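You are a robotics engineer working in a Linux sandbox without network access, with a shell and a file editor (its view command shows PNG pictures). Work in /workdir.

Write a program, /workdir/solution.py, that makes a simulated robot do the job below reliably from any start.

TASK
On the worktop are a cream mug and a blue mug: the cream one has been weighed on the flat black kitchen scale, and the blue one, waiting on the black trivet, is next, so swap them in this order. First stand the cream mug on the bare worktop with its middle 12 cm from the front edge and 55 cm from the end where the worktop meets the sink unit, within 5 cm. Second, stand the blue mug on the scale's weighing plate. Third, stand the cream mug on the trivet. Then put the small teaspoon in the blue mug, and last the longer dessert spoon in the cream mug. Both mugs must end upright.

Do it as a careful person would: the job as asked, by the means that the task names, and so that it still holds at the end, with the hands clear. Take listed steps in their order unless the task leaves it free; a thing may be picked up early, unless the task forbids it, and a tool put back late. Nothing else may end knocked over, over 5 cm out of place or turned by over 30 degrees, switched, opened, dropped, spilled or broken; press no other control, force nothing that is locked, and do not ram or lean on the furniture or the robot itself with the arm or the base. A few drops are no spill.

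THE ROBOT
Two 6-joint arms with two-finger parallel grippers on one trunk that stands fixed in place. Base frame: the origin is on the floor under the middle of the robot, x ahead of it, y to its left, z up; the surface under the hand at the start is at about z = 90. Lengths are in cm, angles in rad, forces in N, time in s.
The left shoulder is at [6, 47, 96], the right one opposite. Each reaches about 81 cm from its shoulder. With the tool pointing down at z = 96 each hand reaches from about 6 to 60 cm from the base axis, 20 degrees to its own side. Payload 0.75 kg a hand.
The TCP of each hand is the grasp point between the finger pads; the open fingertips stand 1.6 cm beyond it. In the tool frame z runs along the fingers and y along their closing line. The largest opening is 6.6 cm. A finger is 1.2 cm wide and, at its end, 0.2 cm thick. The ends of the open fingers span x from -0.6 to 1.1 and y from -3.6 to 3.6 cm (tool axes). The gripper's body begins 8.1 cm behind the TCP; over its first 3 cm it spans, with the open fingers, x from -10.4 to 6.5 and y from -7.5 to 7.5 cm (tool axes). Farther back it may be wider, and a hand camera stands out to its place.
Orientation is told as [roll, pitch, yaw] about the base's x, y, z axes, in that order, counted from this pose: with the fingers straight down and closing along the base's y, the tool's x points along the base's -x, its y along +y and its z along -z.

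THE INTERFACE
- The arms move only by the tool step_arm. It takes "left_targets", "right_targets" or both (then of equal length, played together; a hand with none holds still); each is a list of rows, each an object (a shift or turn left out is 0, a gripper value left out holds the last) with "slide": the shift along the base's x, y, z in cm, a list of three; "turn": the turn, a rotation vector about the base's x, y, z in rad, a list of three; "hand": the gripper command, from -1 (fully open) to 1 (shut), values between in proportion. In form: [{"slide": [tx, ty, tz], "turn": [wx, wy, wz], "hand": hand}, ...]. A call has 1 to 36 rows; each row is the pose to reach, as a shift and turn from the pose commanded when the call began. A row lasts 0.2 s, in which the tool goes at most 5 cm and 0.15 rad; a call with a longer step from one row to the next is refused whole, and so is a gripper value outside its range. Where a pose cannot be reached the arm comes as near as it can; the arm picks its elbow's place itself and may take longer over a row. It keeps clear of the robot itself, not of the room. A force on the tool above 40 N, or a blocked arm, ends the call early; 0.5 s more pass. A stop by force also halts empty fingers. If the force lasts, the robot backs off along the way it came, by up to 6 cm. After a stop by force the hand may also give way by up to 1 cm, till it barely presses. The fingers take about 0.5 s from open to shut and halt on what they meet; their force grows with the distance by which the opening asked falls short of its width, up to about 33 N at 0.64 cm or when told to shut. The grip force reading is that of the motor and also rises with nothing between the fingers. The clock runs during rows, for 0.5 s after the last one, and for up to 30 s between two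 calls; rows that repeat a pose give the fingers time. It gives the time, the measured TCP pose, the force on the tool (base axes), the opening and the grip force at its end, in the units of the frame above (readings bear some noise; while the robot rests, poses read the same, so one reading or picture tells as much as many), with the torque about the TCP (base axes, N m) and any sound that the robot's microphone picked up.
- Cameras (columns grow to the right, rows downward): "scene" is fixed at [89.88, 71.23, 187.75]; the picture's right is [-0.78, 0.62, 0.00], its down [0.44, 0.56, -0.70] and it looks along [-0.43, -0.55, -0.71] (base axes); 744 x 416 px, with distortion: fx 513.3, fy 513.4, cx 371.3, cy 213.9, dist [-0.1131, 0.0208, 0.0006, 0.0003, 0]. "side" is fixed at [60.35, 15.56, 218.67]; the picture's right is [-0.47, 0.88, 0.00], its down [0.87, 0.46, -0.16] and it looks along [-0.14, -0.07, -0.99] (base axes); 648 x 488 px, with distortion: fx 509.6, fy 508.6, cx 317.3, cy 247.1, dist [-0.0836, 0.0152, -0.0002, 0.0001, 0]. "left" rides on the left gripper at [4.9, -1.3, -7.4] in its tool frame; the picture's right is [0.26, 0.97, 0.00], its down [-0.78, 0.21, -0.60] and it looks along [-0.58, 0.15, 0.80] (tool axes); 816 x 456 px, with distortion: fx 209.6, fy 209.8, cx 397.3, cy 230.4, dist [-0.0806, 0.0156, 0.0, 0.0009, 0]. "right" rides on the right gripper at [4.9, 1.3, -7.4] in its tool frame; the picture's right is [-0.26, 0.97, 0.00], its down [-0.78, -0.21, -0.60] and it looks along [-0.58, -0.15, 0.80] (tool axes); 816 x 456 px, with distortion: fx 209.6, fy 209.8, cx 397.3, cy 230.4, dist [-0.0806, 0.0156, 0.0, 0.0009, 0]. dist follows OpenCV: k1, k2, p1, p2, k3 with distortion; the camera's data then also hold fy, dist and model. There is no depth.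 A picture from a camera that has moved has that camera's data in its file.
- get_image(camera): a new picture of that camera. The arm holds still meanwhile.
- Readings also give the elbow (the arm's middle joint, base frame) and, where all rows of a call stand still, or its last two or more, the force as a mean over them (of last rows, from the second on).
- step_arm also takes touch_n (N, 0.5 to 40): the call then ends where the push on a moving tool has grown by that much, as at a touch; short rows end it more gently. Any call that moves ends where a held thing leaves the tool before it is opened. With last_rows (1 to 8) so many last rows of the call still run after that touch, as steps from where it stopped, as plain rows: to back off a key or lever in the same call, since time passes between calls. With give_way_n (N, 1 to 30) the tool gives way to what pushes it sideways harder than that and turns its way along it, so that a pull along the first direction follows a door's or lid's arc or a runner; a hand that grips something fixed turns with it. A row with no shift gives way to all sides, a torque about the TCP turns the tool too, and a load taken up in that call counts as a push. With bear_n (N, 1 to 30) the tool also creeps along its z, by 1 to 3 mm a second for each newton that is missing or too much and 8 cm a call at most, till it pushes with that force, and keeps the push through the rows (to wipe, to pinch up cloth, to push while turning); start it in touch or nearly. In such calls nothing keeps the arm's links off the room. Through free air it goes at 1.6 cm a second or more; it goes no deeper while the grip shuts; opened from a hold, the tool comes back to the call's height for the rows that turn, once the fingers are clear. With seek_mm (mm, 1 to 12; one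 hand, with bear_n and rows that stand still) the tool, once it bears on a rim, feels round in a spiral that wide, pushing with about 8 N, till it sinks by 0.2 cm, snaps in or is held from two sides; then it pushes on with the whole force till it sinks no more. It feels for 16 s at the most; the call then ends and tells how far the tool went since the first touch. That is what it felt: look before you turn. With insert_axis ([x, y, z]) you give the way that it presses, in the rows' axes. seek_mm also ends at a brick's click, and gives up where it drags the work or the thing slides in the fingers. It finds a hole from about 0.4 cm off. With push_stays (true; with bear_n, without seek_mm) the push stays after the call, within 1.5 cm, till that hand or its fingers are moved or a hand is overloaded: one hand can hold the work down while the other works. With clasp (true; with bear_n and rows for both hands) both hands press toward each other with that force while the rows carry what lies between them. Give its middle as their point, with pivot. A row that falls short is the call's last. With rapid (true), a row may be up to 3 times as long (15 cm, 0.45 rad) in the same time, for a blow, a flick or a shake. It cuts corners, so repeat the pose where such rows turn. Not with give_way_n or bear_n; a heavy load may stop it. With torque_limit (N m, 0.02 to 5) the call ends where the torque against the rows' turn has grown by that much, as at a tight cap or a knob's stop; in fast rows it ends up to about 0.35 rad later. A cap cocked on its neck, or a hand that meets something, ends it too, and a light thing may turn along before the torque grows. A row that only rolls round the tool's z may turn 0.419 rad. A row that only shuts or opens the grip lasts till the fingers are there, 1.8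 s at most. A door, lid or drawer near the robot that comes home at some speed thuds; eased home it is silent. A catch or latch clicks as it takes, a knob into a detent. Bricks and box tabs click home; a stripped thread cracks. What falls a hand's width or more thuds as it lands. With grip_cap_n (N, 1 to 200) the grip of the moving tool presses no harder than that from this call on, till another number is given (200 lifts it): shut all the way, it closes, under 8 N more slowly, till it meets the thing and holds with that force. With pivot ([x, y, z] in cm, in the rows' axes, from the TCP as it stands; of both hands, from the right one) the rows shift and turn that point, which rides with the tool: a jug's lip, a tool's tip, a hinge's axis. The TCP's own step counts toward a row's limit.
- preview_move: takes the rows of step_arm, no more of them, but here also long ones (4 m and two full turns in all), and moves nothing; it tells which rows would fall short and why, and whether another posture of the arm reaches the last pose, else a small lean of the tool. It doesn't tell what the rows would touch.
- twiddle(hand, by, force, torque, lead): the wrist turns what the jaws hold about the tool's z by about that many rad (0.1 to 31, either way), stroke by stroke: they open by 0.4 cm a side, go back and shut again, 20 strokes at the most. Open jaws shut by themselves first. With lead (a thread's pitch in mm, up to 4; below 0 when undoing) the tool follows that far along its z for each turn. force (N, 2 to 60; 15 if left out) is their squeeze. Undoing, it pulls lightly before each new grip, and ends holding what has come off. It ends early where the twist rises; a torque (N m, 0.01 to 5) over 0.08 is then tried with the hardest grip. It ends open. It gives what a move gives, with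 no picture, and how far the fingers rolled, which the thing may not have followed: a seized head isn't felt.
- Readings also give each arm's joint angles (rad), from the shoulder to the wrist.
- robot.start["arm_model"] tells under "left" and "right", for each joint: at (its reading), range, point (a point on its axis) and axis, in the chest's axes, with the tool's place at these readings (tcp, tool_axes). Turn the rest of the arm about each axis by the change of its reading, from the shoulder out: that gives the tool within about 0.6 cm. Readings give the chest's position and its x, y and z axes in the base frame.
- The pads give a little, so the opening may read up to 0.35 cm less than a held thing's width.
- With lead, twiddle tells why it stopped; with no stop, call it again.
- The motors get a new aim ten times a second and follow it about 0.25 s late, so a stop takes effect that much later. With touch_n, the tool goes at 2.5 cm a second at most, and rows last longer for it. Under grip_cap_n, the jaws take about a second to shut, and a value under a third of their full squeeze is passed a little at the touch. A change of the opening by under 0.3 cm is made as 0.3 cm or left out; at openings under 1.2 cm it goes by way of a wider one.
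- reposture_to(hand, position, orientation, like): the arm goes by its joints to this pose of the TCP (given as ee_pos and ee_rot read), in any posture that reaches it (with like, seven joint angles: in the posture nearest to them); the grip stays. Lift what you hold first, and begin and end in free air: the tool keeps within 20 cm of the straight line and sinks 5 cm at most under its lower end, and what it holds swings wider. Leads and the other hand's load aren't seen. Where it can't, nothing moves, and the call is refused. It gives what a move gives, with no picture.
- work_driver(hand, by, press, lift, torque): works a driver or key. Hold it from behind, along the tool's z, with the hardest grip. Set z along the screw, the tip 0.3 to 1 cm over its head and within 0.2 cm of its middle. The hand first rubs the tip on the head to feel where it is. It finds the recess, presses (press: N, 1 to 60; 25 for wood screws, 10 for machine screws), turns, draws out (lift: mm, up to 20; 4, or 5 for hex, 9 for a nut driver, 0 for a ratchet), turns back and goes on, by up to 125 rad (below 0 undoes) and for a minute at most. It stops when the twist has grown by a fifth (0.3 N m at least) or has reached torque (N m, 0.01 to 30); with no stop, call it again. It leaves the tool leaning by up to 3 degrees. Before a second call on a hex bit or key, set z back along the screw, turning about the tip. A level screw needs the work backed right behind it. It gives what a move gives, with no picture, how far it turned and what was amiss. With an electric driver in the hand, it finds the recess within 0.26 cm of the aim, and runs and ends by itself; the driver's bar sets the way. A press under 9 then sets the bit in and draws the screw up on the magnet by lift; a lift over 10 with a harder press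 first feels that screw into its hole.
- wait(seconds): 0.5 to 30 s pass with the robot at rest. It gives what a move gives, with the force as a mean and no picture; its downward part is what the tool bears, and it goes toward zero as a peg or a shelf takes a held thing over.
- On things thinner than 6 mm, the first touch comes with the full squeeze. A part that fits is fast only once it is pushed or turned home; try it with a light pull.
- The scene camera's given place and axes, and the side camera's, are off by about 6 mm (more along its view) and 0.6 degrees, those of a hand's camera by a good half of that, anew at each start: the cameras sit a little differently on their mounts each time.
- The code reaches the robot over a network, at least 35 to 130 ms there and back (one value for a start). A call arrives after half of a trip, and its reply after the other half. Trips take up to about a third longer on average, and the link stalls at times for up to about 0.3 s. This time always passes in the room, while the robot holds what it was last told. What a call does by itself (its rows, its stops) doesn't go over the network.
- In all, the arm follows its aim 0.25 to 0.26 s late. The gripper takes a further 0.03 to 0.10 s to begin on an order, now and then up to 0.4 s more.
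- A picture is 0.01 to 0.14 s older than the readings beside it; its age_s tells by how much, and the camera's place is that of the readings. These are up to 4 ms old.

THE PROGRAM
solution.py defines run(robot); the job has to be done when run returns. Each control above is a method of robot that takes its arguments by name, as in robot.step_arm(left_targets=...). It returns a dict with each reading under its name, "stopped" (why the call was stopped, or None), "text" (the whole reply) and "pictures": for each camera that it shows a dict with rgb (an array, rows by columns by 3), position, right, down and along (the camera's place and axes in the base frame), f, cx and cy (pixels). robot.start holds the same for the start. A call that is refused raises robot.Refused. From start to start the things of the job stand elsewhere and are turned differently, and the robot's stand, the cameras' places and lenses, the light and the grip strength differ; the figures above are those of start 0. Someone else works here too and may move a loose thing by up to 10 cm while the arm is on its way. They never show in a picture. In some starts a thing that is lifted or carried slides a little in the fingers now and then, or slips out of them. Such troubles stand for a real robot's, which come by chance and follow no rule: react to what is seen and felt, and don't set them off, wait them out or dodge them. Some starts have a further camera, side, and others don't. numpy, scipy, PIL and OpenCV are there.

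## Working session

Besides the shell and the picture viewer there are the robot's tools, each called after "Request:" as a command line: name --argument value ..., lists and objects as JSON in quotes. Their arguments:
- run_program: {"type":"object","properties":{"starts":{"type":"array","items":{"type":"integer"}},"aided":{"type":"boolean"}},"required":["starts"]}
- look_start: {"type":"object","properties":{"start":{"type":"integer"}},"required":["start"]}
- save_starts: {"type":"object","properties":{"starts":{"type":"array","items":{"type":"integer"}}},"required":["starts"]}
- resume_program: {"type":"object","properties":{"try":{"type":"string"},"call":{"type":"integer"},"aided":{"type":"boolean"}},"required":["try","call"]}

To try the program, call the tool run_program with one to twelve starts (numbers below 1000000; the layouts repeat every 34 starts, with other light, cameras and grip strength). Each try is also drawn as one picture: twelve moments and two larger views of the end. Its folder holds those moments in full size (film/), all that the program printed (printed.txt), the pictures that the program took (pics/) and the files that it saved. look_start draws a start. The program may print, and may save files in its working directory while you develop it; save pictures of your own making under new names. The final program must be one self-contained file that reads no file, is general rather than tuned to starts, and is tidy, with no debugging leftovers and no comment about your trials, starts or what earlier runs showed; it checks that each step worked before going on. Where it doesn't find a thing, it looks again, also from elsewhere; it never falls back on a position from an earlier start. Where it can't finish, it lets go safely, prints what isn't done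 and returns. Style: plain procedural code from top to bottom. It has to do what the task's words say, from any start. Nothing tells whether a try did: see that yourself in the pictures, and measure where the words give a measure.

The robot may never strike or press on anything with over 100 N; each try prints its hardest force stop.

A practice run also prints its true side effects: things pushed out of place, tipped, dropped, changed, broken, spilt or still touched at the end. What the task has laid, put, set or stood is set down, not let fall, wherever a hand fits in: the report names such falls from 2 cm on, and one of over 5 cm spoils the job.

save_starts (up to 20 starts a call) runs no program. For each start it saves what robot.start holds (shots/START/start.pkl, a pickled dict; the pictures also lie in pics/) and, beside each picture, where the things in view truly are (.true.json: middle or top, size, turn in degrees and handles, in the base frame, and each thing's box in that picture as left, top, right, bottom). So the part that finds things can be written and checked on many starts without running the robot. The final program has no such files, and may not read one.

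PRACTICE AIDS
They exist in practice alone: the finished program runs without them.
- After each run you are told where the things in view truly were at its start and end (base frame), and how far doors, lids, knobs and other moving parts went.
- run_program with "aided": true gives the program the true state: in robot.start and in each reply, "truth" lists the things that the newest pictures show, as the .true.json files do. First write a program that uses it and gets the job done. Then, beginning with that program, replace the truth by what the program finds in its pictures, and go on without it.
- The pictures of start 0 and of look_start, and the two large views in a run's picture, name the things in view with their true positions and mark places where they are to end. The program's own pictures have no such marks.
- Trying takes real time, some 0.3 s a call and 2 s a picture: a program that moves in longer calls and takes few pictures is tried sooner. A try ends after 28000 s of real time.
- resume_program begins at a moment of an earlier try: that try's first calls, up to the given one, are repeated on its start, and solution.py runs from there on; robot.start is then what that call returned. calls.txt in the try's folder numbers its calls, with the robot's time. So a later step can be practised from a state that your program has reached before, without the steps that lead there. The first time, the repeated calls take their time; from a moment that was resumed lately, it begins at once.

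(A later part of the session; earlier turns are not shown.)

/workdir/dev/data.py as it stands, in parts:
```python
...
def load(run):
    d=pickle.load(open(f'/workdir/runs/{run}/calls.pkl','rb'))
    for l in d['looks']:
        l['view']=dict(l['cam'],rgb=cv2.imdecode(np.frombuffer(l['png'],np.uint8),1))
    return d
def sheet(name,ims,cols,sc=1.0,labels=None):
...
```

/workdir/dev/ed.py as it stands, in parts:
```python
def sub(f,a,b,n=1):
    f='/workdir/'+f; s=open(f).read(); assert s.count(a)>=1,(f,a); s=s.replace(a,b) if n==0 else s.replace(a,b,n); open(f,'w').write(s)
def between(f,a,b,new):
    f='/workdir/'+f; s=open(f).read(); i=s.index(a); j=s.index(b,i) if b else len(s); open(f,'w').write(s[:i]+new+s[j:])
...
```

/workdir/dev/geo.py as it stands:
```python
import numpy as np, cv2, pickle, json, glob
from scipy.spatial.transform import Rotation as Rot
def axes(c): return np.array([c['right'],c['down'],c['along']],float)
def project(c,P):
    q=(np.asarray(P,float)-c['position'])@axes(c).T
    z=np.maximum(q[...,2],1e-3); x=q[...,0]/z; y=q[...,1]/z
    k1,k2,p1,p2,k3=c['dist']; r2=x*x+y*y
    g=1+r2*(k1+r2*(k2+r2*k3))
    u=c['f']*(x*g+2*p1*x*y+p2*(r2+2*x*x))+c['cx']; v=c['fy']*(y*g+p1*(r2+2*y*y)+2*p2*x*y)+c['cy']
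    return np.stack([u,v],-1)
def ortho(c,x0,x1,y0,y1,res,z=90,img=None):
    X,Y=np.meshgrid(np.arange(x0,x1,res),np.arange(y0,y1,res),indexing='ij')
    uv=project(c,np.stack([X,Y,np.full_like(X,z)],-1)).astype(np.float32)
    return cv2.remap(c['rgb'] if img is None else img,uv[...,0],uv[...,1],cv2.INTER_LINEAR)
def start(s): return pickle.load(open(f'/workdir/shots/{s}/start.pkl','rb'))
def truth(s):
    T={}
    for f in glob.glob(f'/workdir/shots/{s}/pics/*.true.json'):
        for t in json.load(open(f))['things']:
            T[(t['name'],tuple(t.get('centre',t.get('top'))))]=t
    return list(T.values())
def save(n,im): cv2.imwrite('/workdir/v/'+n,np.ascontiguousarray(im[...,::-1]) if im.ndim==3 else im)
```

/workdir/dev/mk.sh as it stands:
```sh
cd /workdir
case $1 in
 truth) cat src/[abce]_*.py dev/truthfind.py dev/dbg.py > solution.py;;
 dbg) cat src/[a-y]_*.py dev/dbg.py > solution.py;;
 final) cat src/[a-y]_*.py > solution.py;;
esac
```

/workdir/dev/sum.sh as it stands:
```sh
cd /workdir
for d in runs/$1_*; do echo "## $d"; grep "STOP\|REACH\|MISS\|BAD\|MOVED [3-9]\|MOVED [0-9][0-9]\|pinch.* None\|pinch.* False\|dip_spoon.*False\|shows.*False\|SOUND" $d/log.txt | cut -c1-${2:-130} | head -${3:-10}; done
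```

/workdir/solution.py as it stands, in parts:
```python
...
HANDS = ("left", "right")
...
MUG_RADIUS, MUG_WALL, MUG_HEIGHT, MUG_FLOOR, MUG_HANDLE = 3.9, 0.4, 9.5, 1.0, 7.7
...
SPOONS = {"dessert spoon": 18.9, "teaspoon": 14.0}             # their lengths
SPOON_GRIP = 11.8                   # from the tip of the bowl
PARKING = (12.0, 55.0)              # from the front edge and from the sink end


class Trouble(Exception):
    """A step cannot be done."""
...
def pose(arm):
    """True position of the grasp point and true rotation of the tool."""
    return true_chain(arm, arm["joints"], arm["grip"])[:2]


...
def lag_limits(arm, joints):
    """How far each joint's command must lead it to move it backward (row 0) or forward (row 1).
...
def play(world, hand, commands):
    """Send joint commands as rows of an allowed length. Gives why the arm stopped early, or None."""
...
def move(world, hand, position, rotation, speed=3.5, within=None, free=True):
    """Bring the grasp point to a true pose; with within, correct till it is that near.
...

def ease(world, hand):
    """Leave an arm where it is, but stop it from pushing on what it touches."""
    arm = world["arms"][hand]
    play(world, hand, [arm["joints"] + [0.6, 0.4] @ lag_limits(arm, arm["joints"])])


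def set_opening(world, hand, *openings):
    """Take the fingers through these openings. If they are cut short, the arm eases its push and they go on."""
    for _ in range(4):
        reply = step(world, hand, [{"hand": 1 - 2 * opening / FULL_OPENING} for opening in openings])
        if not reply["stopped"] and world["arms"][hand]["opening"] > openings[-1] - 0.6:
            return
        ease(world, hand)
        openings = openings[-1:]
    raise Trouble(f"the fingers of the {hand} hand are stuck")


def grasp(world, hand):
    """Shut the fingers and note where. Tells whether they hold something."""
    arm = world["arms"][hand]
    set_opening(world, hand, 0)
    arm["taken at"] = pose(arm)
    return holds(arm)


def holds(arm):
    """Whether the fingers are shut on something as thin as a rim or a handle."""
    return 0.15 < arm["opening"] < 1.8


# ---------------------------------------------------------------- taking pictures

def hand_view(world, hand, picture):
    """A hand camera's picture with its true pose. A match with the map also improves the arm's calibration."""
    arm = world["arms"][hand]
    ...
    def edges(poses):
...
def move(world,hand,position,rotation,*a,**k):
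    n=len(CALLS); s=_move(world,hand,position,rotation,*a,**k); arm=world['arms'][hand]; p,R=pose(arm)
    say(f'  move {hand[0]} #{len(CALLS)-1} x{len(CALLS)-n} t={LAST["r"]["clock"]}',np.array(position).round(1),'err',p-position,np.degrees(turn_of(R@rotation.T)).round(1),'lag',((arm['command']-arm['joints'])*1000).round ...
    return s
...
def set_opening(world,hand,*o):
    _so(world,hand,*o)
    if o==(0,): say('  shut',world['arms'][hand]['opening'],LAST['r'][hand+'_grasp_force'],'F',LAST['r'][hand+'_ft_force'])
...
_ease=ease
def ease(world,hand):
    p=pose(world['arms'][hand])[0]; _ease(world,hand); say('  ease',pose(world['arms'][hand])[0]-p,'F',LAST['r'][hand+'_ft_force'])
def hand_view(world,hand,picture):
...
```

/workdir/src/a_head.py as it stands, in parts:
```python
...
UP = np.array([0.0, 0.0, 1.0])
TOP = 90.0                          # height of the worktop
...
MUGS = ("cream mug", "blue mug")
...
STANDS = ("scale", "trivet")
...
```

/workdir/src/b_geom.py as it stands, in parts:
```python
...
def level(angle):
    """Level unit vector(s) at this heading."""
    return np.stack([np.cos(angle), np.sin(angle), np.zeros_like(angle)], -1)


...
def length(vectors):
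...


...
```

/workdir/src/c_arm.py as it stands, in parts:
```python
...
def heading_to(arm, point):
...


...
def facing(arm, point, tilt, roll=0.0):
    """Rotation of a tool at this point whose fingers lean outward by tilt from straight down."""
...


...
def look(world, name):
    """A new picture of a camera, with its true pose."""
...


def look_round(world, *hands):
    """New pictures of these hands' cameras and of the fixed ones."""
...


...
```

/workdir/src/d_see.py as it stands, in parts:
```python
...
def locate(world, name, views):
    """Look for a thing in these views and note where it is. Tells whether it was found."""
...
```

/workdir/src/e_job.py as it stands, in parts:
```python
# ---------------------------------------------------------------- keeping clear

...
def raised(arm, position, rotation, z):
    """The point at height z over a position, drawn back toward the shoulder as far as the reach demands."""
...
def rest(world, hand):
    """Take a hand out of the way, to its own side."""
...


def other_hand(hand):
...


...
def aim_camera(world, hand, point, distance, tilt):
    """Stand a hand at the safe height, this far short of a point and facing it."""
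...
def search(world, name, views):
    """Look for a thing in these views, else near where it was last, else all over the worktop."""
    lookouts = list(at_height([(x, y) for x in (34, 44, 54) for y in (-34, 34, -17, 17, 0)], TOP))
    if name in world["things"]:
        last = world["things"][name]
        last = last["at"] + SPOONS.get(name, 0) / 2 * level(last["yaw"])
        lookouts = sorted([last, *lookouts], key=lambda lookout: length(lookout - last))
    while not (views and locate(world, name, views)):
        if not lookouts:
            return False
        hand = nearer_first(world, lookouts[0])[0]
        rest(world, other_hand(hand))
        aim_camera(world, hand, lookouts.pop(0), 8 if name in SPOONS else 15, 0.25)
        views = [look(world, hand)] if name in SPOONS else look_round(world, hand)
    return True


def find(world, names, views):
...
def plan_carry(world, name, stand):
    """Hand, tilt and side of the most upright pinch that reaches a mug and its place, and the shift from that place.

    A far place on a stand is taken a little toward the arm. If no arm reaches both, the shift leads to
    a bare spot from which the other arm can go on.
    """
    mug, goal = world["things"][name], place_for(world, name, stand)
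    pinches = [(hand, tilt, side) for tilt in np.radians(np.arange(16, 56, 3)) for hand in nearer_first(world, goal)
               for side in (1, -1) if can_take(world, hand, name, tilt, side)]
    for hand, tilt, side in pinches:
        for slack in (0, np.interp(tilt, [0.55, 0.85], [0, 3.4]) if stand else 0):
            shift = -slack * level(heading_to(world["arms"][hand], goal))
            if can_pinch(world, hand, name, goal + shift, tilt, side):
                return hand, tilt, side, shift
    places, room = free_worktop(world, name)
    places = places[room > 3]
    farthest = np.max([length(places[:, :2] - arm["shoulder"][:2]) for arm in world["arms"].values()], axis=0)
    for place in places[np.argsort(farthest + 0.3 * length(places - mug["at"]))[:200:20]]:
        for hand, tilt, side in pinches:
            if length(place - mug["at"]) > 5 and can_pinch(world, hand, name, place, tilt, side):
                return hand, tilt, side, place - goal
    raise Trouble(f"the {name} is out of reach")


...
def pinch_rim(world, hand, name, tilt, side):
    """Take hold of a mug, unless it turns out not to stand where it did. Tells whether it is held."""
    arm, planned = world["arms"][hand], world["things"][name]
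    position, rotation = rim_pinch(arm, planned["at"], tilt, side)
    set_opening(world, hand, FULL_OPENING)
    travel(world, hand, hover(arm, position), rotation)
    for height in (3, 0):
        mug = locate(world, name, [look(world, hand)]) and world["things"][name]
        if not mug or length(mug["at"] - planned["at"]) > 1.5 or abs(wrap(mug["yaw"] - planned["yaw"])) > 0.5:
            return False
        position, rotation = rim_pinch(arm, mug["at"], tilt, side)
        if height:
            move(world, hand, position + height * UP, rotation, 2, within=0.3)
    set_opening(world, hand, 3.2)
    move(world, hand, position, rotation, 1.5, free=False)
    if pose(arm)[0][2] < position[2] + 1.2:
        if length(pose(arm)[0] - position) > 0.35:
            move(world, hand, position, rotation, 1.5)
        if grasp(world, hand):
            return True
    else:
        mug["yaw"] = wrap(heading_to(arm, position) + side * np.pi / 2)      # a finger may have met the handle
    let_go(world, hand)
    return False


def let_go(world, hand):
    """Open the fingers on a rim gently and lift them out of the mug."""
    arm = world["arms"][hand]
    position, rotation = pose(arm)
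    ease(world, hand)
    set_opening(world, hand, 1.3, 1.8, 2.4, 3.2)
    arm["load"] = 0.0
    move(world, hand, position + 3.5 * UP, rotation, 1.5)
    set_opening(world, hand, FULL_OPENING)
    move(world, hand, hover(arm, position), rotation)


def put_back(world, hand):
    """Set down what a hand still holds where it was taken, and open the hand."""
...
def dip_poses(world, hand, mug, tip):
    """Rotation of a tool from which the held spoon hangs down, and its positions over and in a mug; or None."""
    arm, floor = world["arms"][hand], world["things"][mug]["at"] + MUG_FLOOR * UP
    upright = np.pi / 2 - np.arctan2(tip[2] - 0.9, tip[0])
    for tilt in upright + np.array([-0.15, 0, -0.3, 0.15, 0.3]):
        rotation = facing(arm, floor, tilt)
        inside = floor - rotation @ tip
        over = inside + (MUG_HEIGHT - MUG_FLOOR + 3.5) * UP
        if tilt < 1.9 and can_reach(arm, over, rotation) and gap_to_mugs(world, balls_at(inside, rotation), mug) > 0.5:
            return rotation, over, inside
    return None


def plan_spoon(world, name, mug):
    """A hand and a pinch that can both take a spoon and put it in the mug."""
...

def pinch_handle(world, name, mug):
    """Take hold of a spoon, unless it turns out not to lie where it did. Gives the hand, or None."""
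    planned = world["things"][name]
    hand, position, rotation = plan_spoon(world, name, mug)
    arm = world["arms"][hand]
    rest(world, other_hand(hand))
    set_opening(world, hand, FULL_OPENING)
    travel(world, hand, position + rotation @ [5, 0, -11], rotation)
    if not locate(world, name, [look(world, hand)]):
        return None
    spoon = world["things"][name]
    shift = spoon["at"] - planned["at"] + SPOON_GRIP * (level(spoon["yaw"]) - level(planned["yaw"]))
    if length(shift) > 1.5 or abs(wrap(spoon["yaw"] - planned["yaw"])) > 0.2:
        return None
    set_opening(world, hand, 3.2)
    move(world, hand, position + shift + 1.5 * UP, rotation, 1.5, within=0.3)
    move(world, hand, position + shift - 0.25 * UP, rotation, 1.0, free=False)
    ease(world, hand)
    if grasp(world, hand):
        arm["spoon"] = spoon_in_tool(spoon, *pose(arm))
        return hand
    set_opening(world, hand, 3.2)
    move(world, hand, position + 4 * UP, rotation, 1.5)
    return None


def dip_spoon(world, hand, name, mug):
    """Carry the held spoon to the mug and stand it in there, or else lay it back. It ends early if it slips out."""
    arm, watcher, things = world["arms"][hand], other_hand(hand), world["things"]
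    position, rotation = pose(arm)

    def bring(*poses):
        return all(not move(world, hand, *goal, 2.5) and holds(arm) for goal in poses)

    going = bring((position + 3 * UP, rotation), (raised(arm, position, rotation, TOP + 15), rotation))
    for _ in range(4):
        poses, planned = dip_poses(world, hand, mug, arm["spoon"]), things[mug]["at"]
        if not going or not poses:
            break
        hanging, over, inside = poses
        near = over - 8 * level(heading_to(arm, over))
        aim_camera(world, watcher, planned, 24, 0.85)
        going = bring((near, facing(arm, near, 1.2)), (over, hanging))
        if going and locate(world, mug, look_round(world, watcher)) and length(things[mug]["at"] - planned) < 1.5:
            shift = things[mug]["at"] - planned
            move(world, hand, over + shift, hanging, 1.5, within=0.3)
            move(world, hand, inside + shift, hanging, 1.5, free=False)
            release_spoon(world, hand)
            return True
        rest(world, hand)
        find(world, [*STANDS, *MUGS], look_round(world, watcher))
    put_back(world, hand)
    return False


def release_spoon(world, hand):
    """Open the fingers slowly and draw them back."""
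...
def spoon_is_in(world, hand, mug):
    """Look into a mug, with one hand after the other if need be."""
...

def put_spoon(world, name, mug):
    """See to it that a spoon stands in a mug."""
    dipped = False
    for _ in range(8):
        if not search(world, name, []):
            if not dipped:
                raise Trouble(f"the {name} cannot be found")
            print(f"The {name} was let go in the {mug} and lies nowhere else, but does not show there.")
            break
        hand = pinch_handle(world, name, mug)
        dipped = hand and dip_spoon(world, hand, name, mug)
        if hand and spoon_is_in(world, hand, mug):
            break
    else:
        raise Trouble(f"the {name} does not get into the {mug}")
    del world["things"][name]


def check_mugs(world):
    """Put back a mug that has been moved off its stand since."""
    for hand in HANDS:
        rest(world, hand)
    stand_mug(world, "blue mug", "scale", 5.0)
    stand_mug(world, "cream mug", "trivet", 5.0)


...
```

```bash
cd /workdir; cat dev/ed.py; cat > dev/sw.py <<'E'
import glob,re,sys
for d in sorted(glob.glob('/workdir/runs/01[4-9]_*')):
    L=open(d+'/log.txt').read().split('\n'); ws=None; out=[]
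    for l in L:
        m=re.match(r' -> pinch_handle .* (left|right) cpu',l)
        if m: ws=[]; h=m[1][0]
        if ws is not None:
            m=re.match(r'  move (.) .* w (\S+) F',l)
            if m and m[1]==h: ws.append(float(m[2]))
            if 'dip_spoon' in l:
                ws=[w for w in ws if w<2]; out.append(f'{min(ws)}-{max(ws)}'); ws=None
    print(d[-9:],*out,end=' | ')
E
python3 dev/sw.py; echo; grep -h -A3 "STOP.*left the tool" runs/01[2-5]*/log.txt | grep "move" | cut -c1-60,150-190 | head -30; grep -B2 "STOP.*left the tool" runs/01[2-5]*/log.txt | cut -c1-150 | grep -v "^--" | head -60
```

```text
def sub(f,a,b,n=1):
    f='/workdir/'+f; s=open(f).read(); assert s.count(a)>=1,(f,a); s=s.replace(a,b) if n==0 else s.replace(a,b,n); open(f,'w').write(s)
def between(f,a,b,new):
    f='/workdir/'+f; s=open(f).read(); i=s.index(a); j=s.index(b,i) if b else len(s); open(f,'w').write(s[:i]+new+s[j:])
H,B,C,D,J,G='src/a_head.py','src/b_geom.py','src/c_arm.py','src/d_see.py','src/e_job.py','dev/dbg.py'
4_start11 0.82-0.82 0.78-0.78 | 4_start13 0.8-0.8 0.8-0.8 | 4_start18 0.83-0.83 0.81-0.81 | 4_start21 0.81-0.81 0.81-0.81 | 4_start22 0.76-0.76 0.79-0.79 | 4_start26 0.81-0.81 0.78-0.78 | 4_start27 0.81-0.81 0.78-0.78 | 4_start28 0.79-0.79 0.79-0.79 | 4_start29 0.81-0.81 0.79-0.79 | 4_start30 0.81-0.81 0.81-0.81 | 4_start31 0.76-0.8 0.76-0.8 | 4_start32 0.76-0.8 0.8-0.8 | _start100 0.82-0.82 0.82-0.82 | _start101 0.81-0.81 0.81-0.81 | _start102 0.82-0.82 0.8-0.8 | _start103 0.81-0.81 0.81-0.84 | _start104 0.0-0.0 0.8-0.8 0.77-0.77 | _start105 0.8-0.8 0.83-0.83 | _start106 0.82-0.82 0.76-0.82 | _start107 0.81-0.81 0.81-0.81 | _start108 0.0-0.0 0.77-0.78 0.14-0.66 | _start109 0.81-0.81 0.81-0.81 | _start110 0.73-0.8 0.0-0.0 0.8-0.84 | _start111 0.0-0.78 0.75-0.76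 0.0-0.0 0.16-0.65 | 
  move r #182 x1 t=300.9 [ 33.  -21.1 105. ] err [-0.04 -0.0
  move r #184 x1 t=307.9 [ 32.9 -21.2 118. ] err [-0.01 -0.1.0]
  move l #129 x1 t=208.9 [ 42.6  11.1 116.5] err [-3.58 -1.2
  move l #131 x2 t=214.7 [ 31.  47. 116.] err [ 0.05 -0.01  
  move r #21 x1 t=44.9 [ 28.1  -6.6 102.7] err [ 0.2  -0.23 
  move r #23 x1 t=47.7 [ 26.2 -10.1 105.2] err [ 0.22 -0.01 
  move r #95 x1 t=146.3 [ 28.1   7.2 106.7] err [-0.16 -0.46
  move r #97 x1 t=148.4 [ 26.6   3.5 109.2] err [ 0.09 -0.07
  move l #70 x1 t=112.0 [ 37.4  -3.3 102.3] err [-0.09 -0.05
  move l #73 x1 t=115.8 [ 37.4  -3.4 107.4] err [-0.19  0.01]
  move l #118 x1 t=178.4 [36.4 10.  94.8] err [-0.01  0.07 -
  move l #120 x1 t=182.2 [ 33.8  13.2 114. ] err [-0.22  0.2
  move l #113 x1 t=179.2 [33.5  3.6 94.8] err [ 0.04 -0.13 -
  move l #115 x1 t=183.0 [ 29.2  10.3 114. ] err [ 0.02 -0.0
  move r #166 x1 t=283.2 [ 43.7 -38.8  94.7] err [ 0.18 -0. 
  move r #168 x1 t=287.0 [ 43.9 -38.8 114. ] err [ 0.08 -0.1]
  move l #45 x1 t=76.8 [ 52.5  -5.9 103.5] err [ 0.18 -0.01 
  move l #48 x1 t=81.5 [ 52.7  -5.9 108.1] err [-0.85  1.05 
  move l #181 x1 t=281.8 [ 28.1   5.2 105. ] err [ 0.09  0.1
  move l #183 x1 t=285.2 [ 26.3   8.9 114. ] err [-0.19  0.4
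  move r #296 x1 t=494.8 [ 28.2 -35.3  94.6] err [0.27 0.03 
  move r #298 x1 t=498.7 [ 28.5 -35.3 114. ] err [0.29 0.13 
runs/012_start14/log.txt-  move r #181 x1 t=298.4 [ 33.  -21.1  94.7] err [0.08 0.07 0.05] [ 0.3 -0.3 -0. ] lag [ -0. -36. -20.   4.  10.  -5.] w 0.8 
runs/012_start14/log.txt-      T 182 spoon (30.5, -16.8, 90.9) -58.0 17
runs/012_start14/log.txt:   STOP 182 stopped in row 8 (right hand): the held thing left the tool; the commanded pose is now the measured one
runs/012_start25/log.txt-  move r #128 x1 t=200.9 [ 32.9 -12.7 114. ] err [-0.01 -0.01  0.01] [-0.1 -0.1 -0.2] lag [ 1. -6. -3.  6. -9. -5.] w 6.59 F 
runs/012_start25/log.txt-      T 129 teaspoon (39.3, 12.8, 92.4) -81.0 2
runs/012_start25/log.txt:   STOP 129 stopped in row 35 (left hand): the held thing left the tool; the commanded pose is now the measured one
runs/012_start33/log.txt-      T 20 mug (32.1, -9.9, 94.8) -72.0 1
runs/012_start33/log.txt-      T 21 mug (31.2, -16.8, 93.1) -63.0 89
runs/012_start33/log.txt:   STOP 21 stopped in row 5 (right hand): the held thing left the tool; the commanded pose is now the measured one
runs/013_start16/log.txt-  move r #92 x1 t=142.0 [ 28.2   6.9 102.7] err [-0.05  0.33  0.49] [0.7 0.1 0.3] lag [  1. -18.  -5.  -6.  -8.  -0.] w 0.02 
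runs/013_start16/log.txt-      T 93 mug (27.9, 8.2, 94.7) -96.0 0
runs/013_start16/log.txt:   STOP 93 stopped in row 1 (right hand): the held thing left the tool; the commanded pose is now the measured one
runs/014_start32/log.txt- -> way_for_mug blue mug [([34.37, -5.12, 94.2 ]), ([46.37,  0.36, 94.2 ]), ([54.7 , 10.58, 94.2 ])] cpu 24
runs/014_start32/log.txt-      T 70 mug (37.8, -4.9, 94.7) -58.0 0
runs/014_start32/log.txt:   STOP 70 stopped in row 6 (left hand): the held thing left the tool; the commanded pose is now the measured one
runs/015_start104/log.txt- -> pinch_handle teaspoon blue mug left cpu 45
runs/015_start104/log.txt-      T 118 teaspoon (33.1, 14.0, 90.7) 125.0 13
runs/015_start104/log.txt:   STOP 118 stopped in row 2 (left hand): the held thing left the tool; the commanded pose is now the measured one
runs/015_start108/log.txt- -> pinch_handle teaspoon blue mug left cpu 43
runs/015_start108/log.txt-      T 113 teaspoon (29.3, 4.0, 90.7) 167.0 13
runs/015_start108/log.txt:   STOP 113 stopped in row 3 (left hand): the held thing left the tool; the commanded pose is now the measured one
runs/015_start110/log.txt- -> pinch_handle dessert spoon cream mug right cpu 64
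runs/015_start110/log.txt-      T 166 spoon (42.5, -39.1, 90.9) -179.0 0
runs/015_start110/log.txt:   STOP 166 stopped in row 3 (right hand): the held thing left the tool; the commanded pose is now the measured one
runs/015_start111/log.txt- -> way_for_mug blue mug [([49.91, -8.21, 94.2 ]), ([49.81,  9.58, 94.2 ])] cpu 21
runs/015_start111/log.txt-      T 45 mug (51.6, -8.5, 96.5) -80.0 0
runs/015_start111/log.txt:   STOP 45 stopped in row 3 (left hand): the held thing left the tool; the commanded pose is now the measured one
runs/015_start111/log.txt-  move l #180 x1 t=279.6 [28.1  5.2 94.7] err [ 0.02 -0.01  0.05] [0.3 0.1 0.3] lag [  3. -57. -15.  -3.  10.  -4.] w 0.78 F
runs/015_start111/log.txt-      T 181 teaspoon (26.9, 8.8, 90.7) 100.0 13
runs/015_start111/log.txt:   STOP 181 stopped in row 5 (left hand): the held thing left the tool; the commanded pose is now the measured one
runs/015_start111/log.txt- -> pinch_handle dessert spoon cream mug right cpu 63
runs/015_start111/log.txt-      T 296 spoon (29.5, -34.0, 90.9) 27.0 0
runs/015_start111/log.txt:   STOP 296 stopped in row 3 (right hand): the held thing left the tool; the commanded pose is now the measured one
```

```bash
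cd /workdir; cp -r src src_bak3; cd dev; cat > e1.py <<'E'
from ed import *
sub(H,'''SPOON_GRIP = 11.8                   # from the tip of the bowl
''','''SPOON_GRIP = 11.8                   # from the tip of the bowl
HANDLE_WIDTH = 0.82                 # as the fingers read it there
''')
between(C,'def ease(','def set_opening','''def ease(world, hand, share=1.0):
    """Leave an arm where it is, but stop it from pushing on what it touches. With a small share it stays in touch."""
    arm = world["arms"][hand]
    limits = lag_limits(arm, arm["joints"])
    limits += share * ([0.6, 0.4] @ limits - limits)
    play(world, hand, [np.clip(arm["command"], *(arm["joints"] + limits))])


''')
between(C,'def grasp(','# -------','''def grasp(world, hand):
    """Shut the fingers and note where."""
    set_opening(world, hand, 0)
    world["arms"][hand]["taken at"] = pose(world["arms"][hand])


def holds(arm):
    """Whether the fingers are shut on something as thin as a rim or a handle."""
    return 0.08 < arm["opening"] < 1.8


def holds_handle(arm):
    """Whether they hold a spoon's handle squarely by its edges. One that is rolled may flip over on the way."""
    return abs(arm["opening"] - HANDLE_WIDTH) < 0.12


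''')
sub(J,'''        if grasp(world, hand):
            return True
    else:''','''        grasp(world, hand)
        if holds(arm) and arm["opening"] > MUG_WALL / 2:
            return True
    else:''')
sub(J,'''    ease(world, hand)
    if grasp(world, hand):
        arm["spoon"]''','''    ease(world, hand, 0.25)
    grasp(world, hand)
    if holds_handle(arm):
        arm["spoon"]''')
sub(J,'''        return all(not move(world, hand, *goal, 2.5) and holds(arm) for goal in poses)''','''        return all(not move(world, hand, *goal, 2.5) and holds_handle(arm) for goal in poses)''')
between(J,'def put_spoon(','def check_mugs','''def put_spoon(world, name, mug):
    """See to it that a spoon stands in a mug."""
    hand, dipped = HANDS[0], False
    for _ in range(12):
        if not search(world, name, []):
            if dipped:
                print(f"The {name} was let go in the {mug} and lies nowhere else, but does not show there.")
            elif not spoon_is_in(world, hand, mug):
                raise Trouble(f"the {name} cannot be found")
            break
        hand, position, rotation = plan_spoon(world, name, mug)
        dipped = pinch_handle(world, hand, name, position, rotation) and dip_spoon(world, hand, mug)
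        if dipped and spoon_is_in(world, hand, mug):
            break
    else:
        raise Trouble(f"the {name} does not get into the {mug}")
    del world["things"][name]


''')
sub(J,'''def pinch_handle(world, name, mug):
    """Take hold of a spoon, unless it turns out not to lie where it did. Gives the hand, or None."""
    planned = world["things"][name]
    hand, position, rotation = plan_spoon(world, name, mug)
    arm = world["arms"][hand]
''','''def pinch_handle(world, hand, name, position, rotation):
    """Take hold of a spoon at this pose, unless it turns out not to lie where it did. Tells whether it is held."""
    arm, planned = world["arms"][hand], world["things"][name]
''')
s=open('/workdir/'+J).read(); i=s.index('def pinch_handle'); j=s.index('def dip_spoon')
s=s[:i]+s[i:j].replace('return None','return False').replace('return hand','return True')+s[j:]
s=s.replace('def dip_spoon(world, hand, name, mug)','def dip_spoon(world, hand, mug)'); open('/workdir/'+J,'w').write(s)
sub(G,'''def ease(world,hand):
    p=pose(world['arms'][hand])[0]; _ease(world,hand);''','''def ease(world,hand,*a):
    p=pose(world['arms'][hand])[0]; _ease(world,hand,*a);''')
E
python3 e1.py; sed -n '/^def pinch_handle/,/^def release_spoon/p' ../src/e_job.py; sh mk.sh dbg; python3 -c "import ast;ast.parse(open('/workdir/solution.py').read())"; sed -i 's/pinch.\* None\\|//' sum.sh; cat sum.sh
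```

```text
def pinch_handle(world, hand, name, position, rotation):
    """Take hold of a spoon at this pose, unless it turns out not to lie where it did. Tells whether it is held."""
    arm, planned = world["arms"][hand], world["things"][name]
    rest(world, other_hand(hand))
    set_opening(world, hand, FULL_OPENING)
    travel(world, hand, position + rotation @ [5, 0, -11], rotation)
    if not locate(world, name, [look(world, hand)]):
        return False
    spoon = world["things"][name]
    shift = spoon["at"] - planned["at"] + SPOON_GRIP * (level(spoon["yaw"]) - level(planned["yaw"]))
    if length(shift) > 1.5 or abs(wrap(spoon["yaw"] - planned["yaw"])) > 0.2:
        return False
    set_opening(world, hand, 3.2)
    move(world, hand, position + shift + 1.5 * UP, rotation, 1.5, within=0.3)
    move(world, hand, position + shift - 0.25 * UP, rotation, 1.0, free=False)
    ease(world, hand, 0.25)
    grasp(world, hand)
    if holds_handle(arm):
        arm["spoon"] = spoon_in_tool(spoon, *pose(arm))
        return True
    set_opening(world, hand, 3.2)
    move(world, hand, position + 4 * UP, rotation, 1.5)
    return False


def dip_spoon(world, hand, mug):
    """Carry the held spoon to the mug and stand it in there, or else lay it back. It ends early if it slips out."""
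    arm, watcher, things = world["arms"][hand], other_hand(hand), world["things"]
    position, rotation = pose(arm)

    def bring(*poses):
        return all(not move(world, hand, *goal, 2.5) and holds_handle(arm) for goal in poses)

    going = bring((position + 3 * UP, rotation), (raised(arm, position, rotation, TOP + 15), rotation))
    for _ in range(4):
        poses, planned = dip_poses(world, hand, mug, arm["spoon"]), things[mug]["at"]
        if not going or not poses:
            break
        hanging, over, inside = poses
        near = over - 8 * level(heading_to(arm, over))
        aim_camera(world, watcher, planned, 24, 0.85)
        going = bring((near, facing(arm, near, 1.2)), (over, hanging))
        if going and locate(world, mug, look_round(world, watcher)) and length(things[mug]["at"] - planned) < 1.5:
            shift = things[mug]["at"] - planned
            move(world, hand, over + shift, hanging, 1.5, within=0.3)
            move(world, hand, inside + shift, hanging, 1.5, free=False)
            release_spoon(world, hand)
            return True
        rest(world, hand)
        find(world, [*STANDS, *MUGS], look_round(world, watcher))
    put_back(world, hand)
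    return False


def release_spoon(world, hand):
cd /workdir
for d in runs/$1_*; do echo "## $d"; grep "STOP\|REACH\|MISS\|BAD\|MOVED [3-9]\|MOVED [0-9][0-9]\|pinch.* False\|dip_spoon.*False\|shows.*False\|SOUND" $d/log.txt | cut -c1-${2:-130} | head -${3:-10}; done
```

```bash
cd /workdir; grep -h "  shut" runs/01[3-5]*/log.txt | awk '$2<0.7 && $2>0.05 {print $2}' | sort -n | uniq -c | tr '\n' ' '; echo; cat > dev/mv.py <<'E'
import glob,re,sys
for d in sorted(glob.glob('/workdir/runs/0[1-9][0-9]_*')):
    if d.split('/')[-1][:3]<sys.argv[1]: continue
    try: L=open(d+'/log.txt').read().split('\n')
    except: continue
    cur='survey'
    for i,l in enumerate(L):
        if l.startswith('=='): cur=l[3:]
        m=re.match(r' loc #(\d+) (.*?) ok .* MOVED (\S+)',l)
        if m and float(m[3])>2.5 and cur!='survey':
            prev=[k for k in L[max(0,i-14):i] if 'STOP' in k or 'let_go' in k or 'way_for' in k]
            print(d.split('/')[-1],cur,'|',m[1],m[2],m[3],'after carry/stop' if prev else '')
E
python3 dev/mv.py 011
```

```text
      2 0.13       1 0.38       1 0.39       1 0.4       2 0.42       4 0.44       4 0.45       1 0.46       6 0.47       8 0.48       2 0.49       4 0.5       4 0.51       6 0.53       1 0.54       7 0.55       1 0.56       1 0.57       3 0.58       7 0.59       4 0.6       7 0.61       4 0.62       2 0.63       4 0.64       3 0.65       4 0.66       5 0.67       2 0.68       3 0.69 
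012_start14 put_spoon teaspoon blue mug | 132 teaspoon 40.7 
012_start14 put_spoon teaspoon blue mug | 145 teaspoon 5.8 
012_start14 put_spoon dessert spoon cream mug | 186 dessert spoon 7.7 after carry/stop
012_start20 stand_mug blue mug scale | 64 blue mug 5.0 
013_start16 stand_mug cream mug trivet | 100 cream mug 5.7 after carry/stop
013_start18 stand_mug cream mug trivet | 96 cream mug 5.2 
013_start19 put_spoon dessert spoon cream mug | 157 dessert spoon 4.7 
013_start23 stand_mug cream mug trivet | 64 cream mug 8.8 
013_start3 put_spoon teaspoon blue mug | 106 teaspoon 7.2 
014_start29 put_spoon dessert spoon cream mug | 129 dessert spoon 12.0 
014_start31 stand_mug cream mug None | 29 cream mug 2.8 after carry/stop
014_start32 stand_mug blue mug scale | 78 blue mug 3.1 after carry/stop
015_start104 put_spoon teaspoon blue mug | 108 teaspoon 7.3 
015_start111 put_spoon teaspoon blue mug | 122 teaspoon 7.8 
015_start111 put_spoon dessert spoon cream mug | 285 dessert spoon 3.2 
```

```bash
cd /workdir/dev; cat > t1.py <<'E'
from data import *
d=load('012_start25'); L=[l for l in d['looks'] if l['call']>129 and l['name'] in HANDS]
print([(l['call'],l['name']) for l in L])
sheet('a',[l['view']['rgb'] for l in L[:4]],2,1.0,[l['call'] for l in L])
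E
python3 t1.py; ls ../v | head -3; cat offline.py | head -20
```

```text
[(132, 'right'), (139, 'left'), (141, 'left'), (145, 'left'), (150, 'right'), (155, 'left'), (160, 'right'), (165, 'left'), (170, 'right'), (175, 'left'), (180, 'right')]
a.png
b.png
c.png
import sys; sys.path.insert(0,'/workdir/dev')
import glob, pickle, json
exec(''.join(open(f).read() for f in sorted(glob.glob('/workdir/src/[a-y]_*.py'))))
from geo import start, truth, save
np.set_printoptions(linewidth=200,suppress=True,precision=2)
DBG=[]; DBG2=[]
class Fake:
    def __init__(s,st): s.start=stTraceback (most recent call last):
  File "/workdir/dev/t1.py", line 4, in <module>
    sheet('a',[l['view']['rgb'] for l in L[:4]],2,1.0,[l['call'] for l in L])
    ~~~~~^^^^^^^^^^^^^^^^^^^^^^^^^^^^^^^^^^^^^^^^^^^^^^^^^^^^^^^^^^^^^^^^^^^^
  File "/workdir/dev/data.py", line 17, in sheet
    save(name,W)
    ~~~~^^^^^^^^
  File "/workdir/dev/geo.py", line 22, in save
    def save(n,im): cv2.imwrite('/workdir/v/'+n,np.ascontiguousarray(im[...,::-1]) if im.ndim==3 else im)
                    ~~~~~~~~~~~^^^^^^^^^^^^^^^^^^^^^^^^^^^^^^^^^^^^^^^^^^^^^^^^^^^^^^^^^^^^^^^^^^^^^^^^^^
cv2.error: OpenCV(4.12.0) /io/opencv/modules/imgcodecs/src/loadsave.cpp:1051: error: (-2:Unspecified error) could not find a writer for the specified extension in function 'imwrite_'
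```

View /workdir/v/a.png

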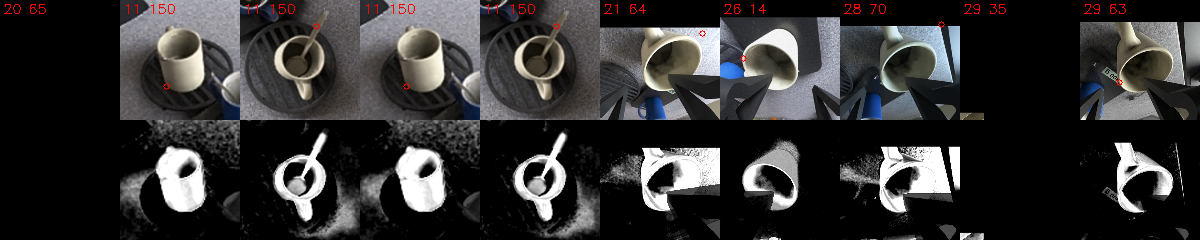

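```bash
cd /workdir/dev; sed -i "s/sheet('a'/sheet('a.png'/" t1.py; python3 t1.py
```

```text
[(132, 'right'), (139, 'left'), (141, 'left'), (145, 'left'), (150, 'right'), (155, 'left'), (160, 'right'), (165, 'left'), (170, 'right'), (175, 'left'), (180, 'right')]
```

View /workdir/v/a.png

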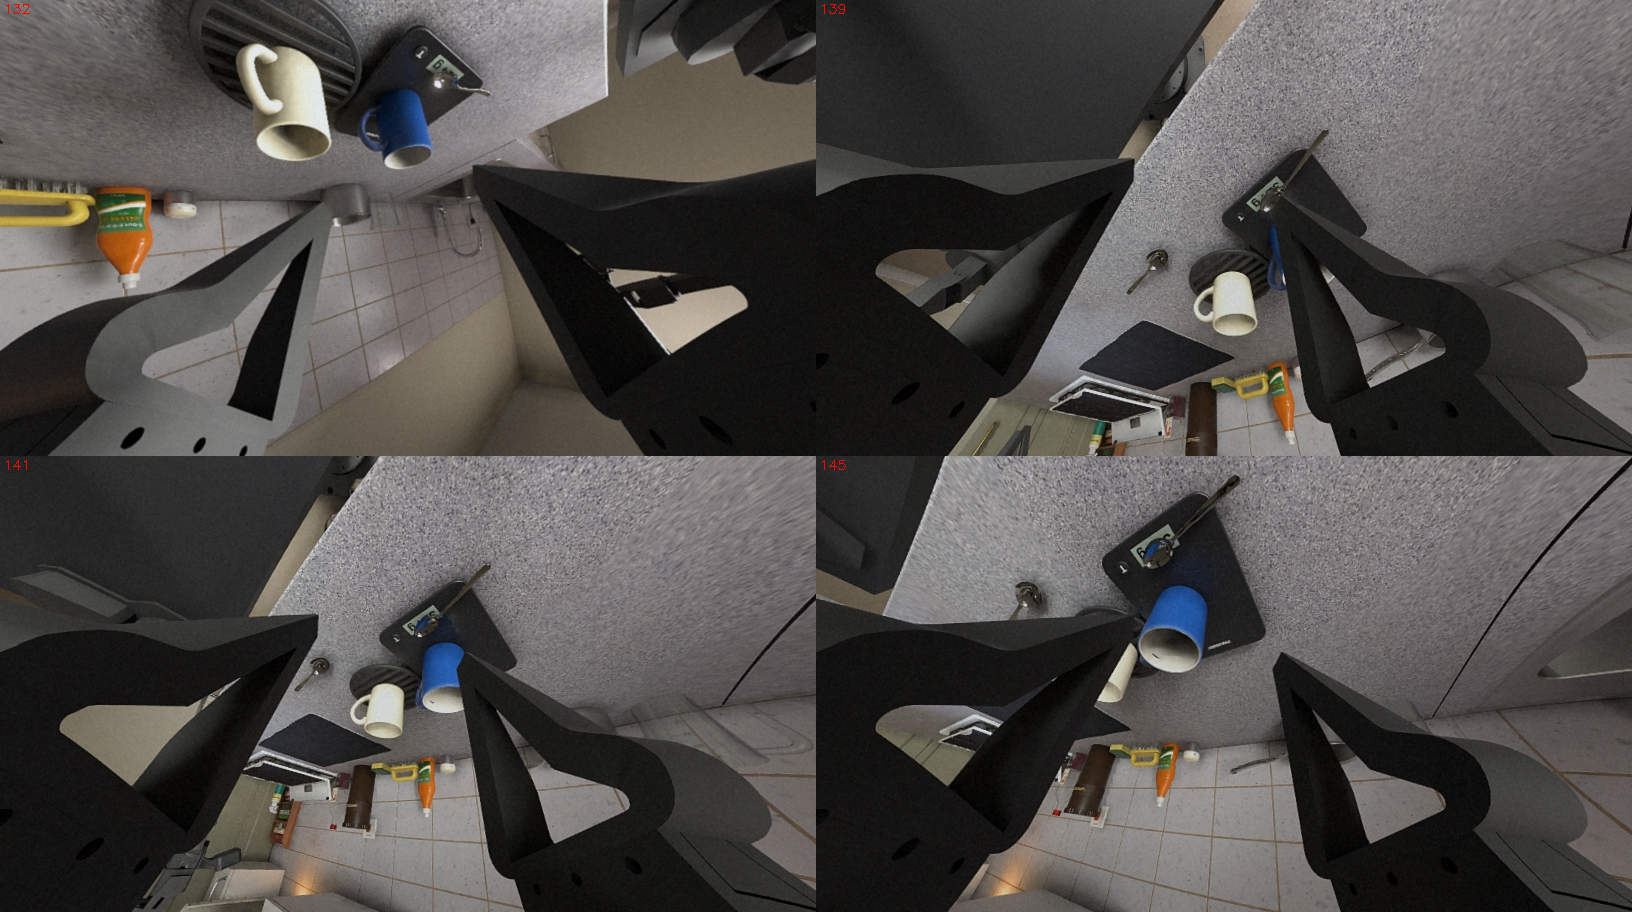

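```bash
cd /workdir/dev; cat > e2.py <<'E'
from ed import *
between(J,'def dip_spoon(','def release_spoon','''def dip_spoon(world, hand, mug):
    """Carry the held spoon to the mug and stand it in there, or else lay it back. Tells whether it got there."""
    arm, watcher, things = world["arms"][hand], other_hand(hand), world["things"]
    position, rotation = pose(arm)

    def bring(*poses):
        return all(not move(world, hand, *goal, 2.5) and holds_handle(arm) for goal in poses)

    going = bring((position + 3 * UP, rotation), (raised(arm, position, rotation, TOP + 15), rotation))
    for _ in range(4):
        poses, planned = dip_poses(world, hand, mug, arm["spoon"]), things[mug]["at"]
        if not going or not poses:
            break
        hanging, over, inside = poses
        near = over - 8 * level(heading_to(arm, over))
        aim_camera(world, watcher, planned, 24, 0.85)
        going = bring((near, facing(arm, near, 1.2)), (over, hanging))
        if going and locate(world, mug, look_round(world, watcher)) and length(things[mug]["at"] - planned) < 1.5:
            shift = things[mug]["at"] - planned
            move(world, hand, over + shift, hanging, 1.5, within=0.3)
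            move(world, hand, inside + shift, hanging, 1.5, free=False)
            locate(world, mug, [look(world, watcher)])
            if length(things[mug]["at"] - planned - shift) < 2.5:
                release_spoon(world, hand)
                return True
            going = bring((over + shift, hanging))
        rest(world, hand)
        find(world, [*STANDS, *MUGS], look_round(world, watcher))
    put_back(world, hand)
    return False


''')
E
python3 e2.py; sh mk.sh dbg
```

```text
(no output)
```

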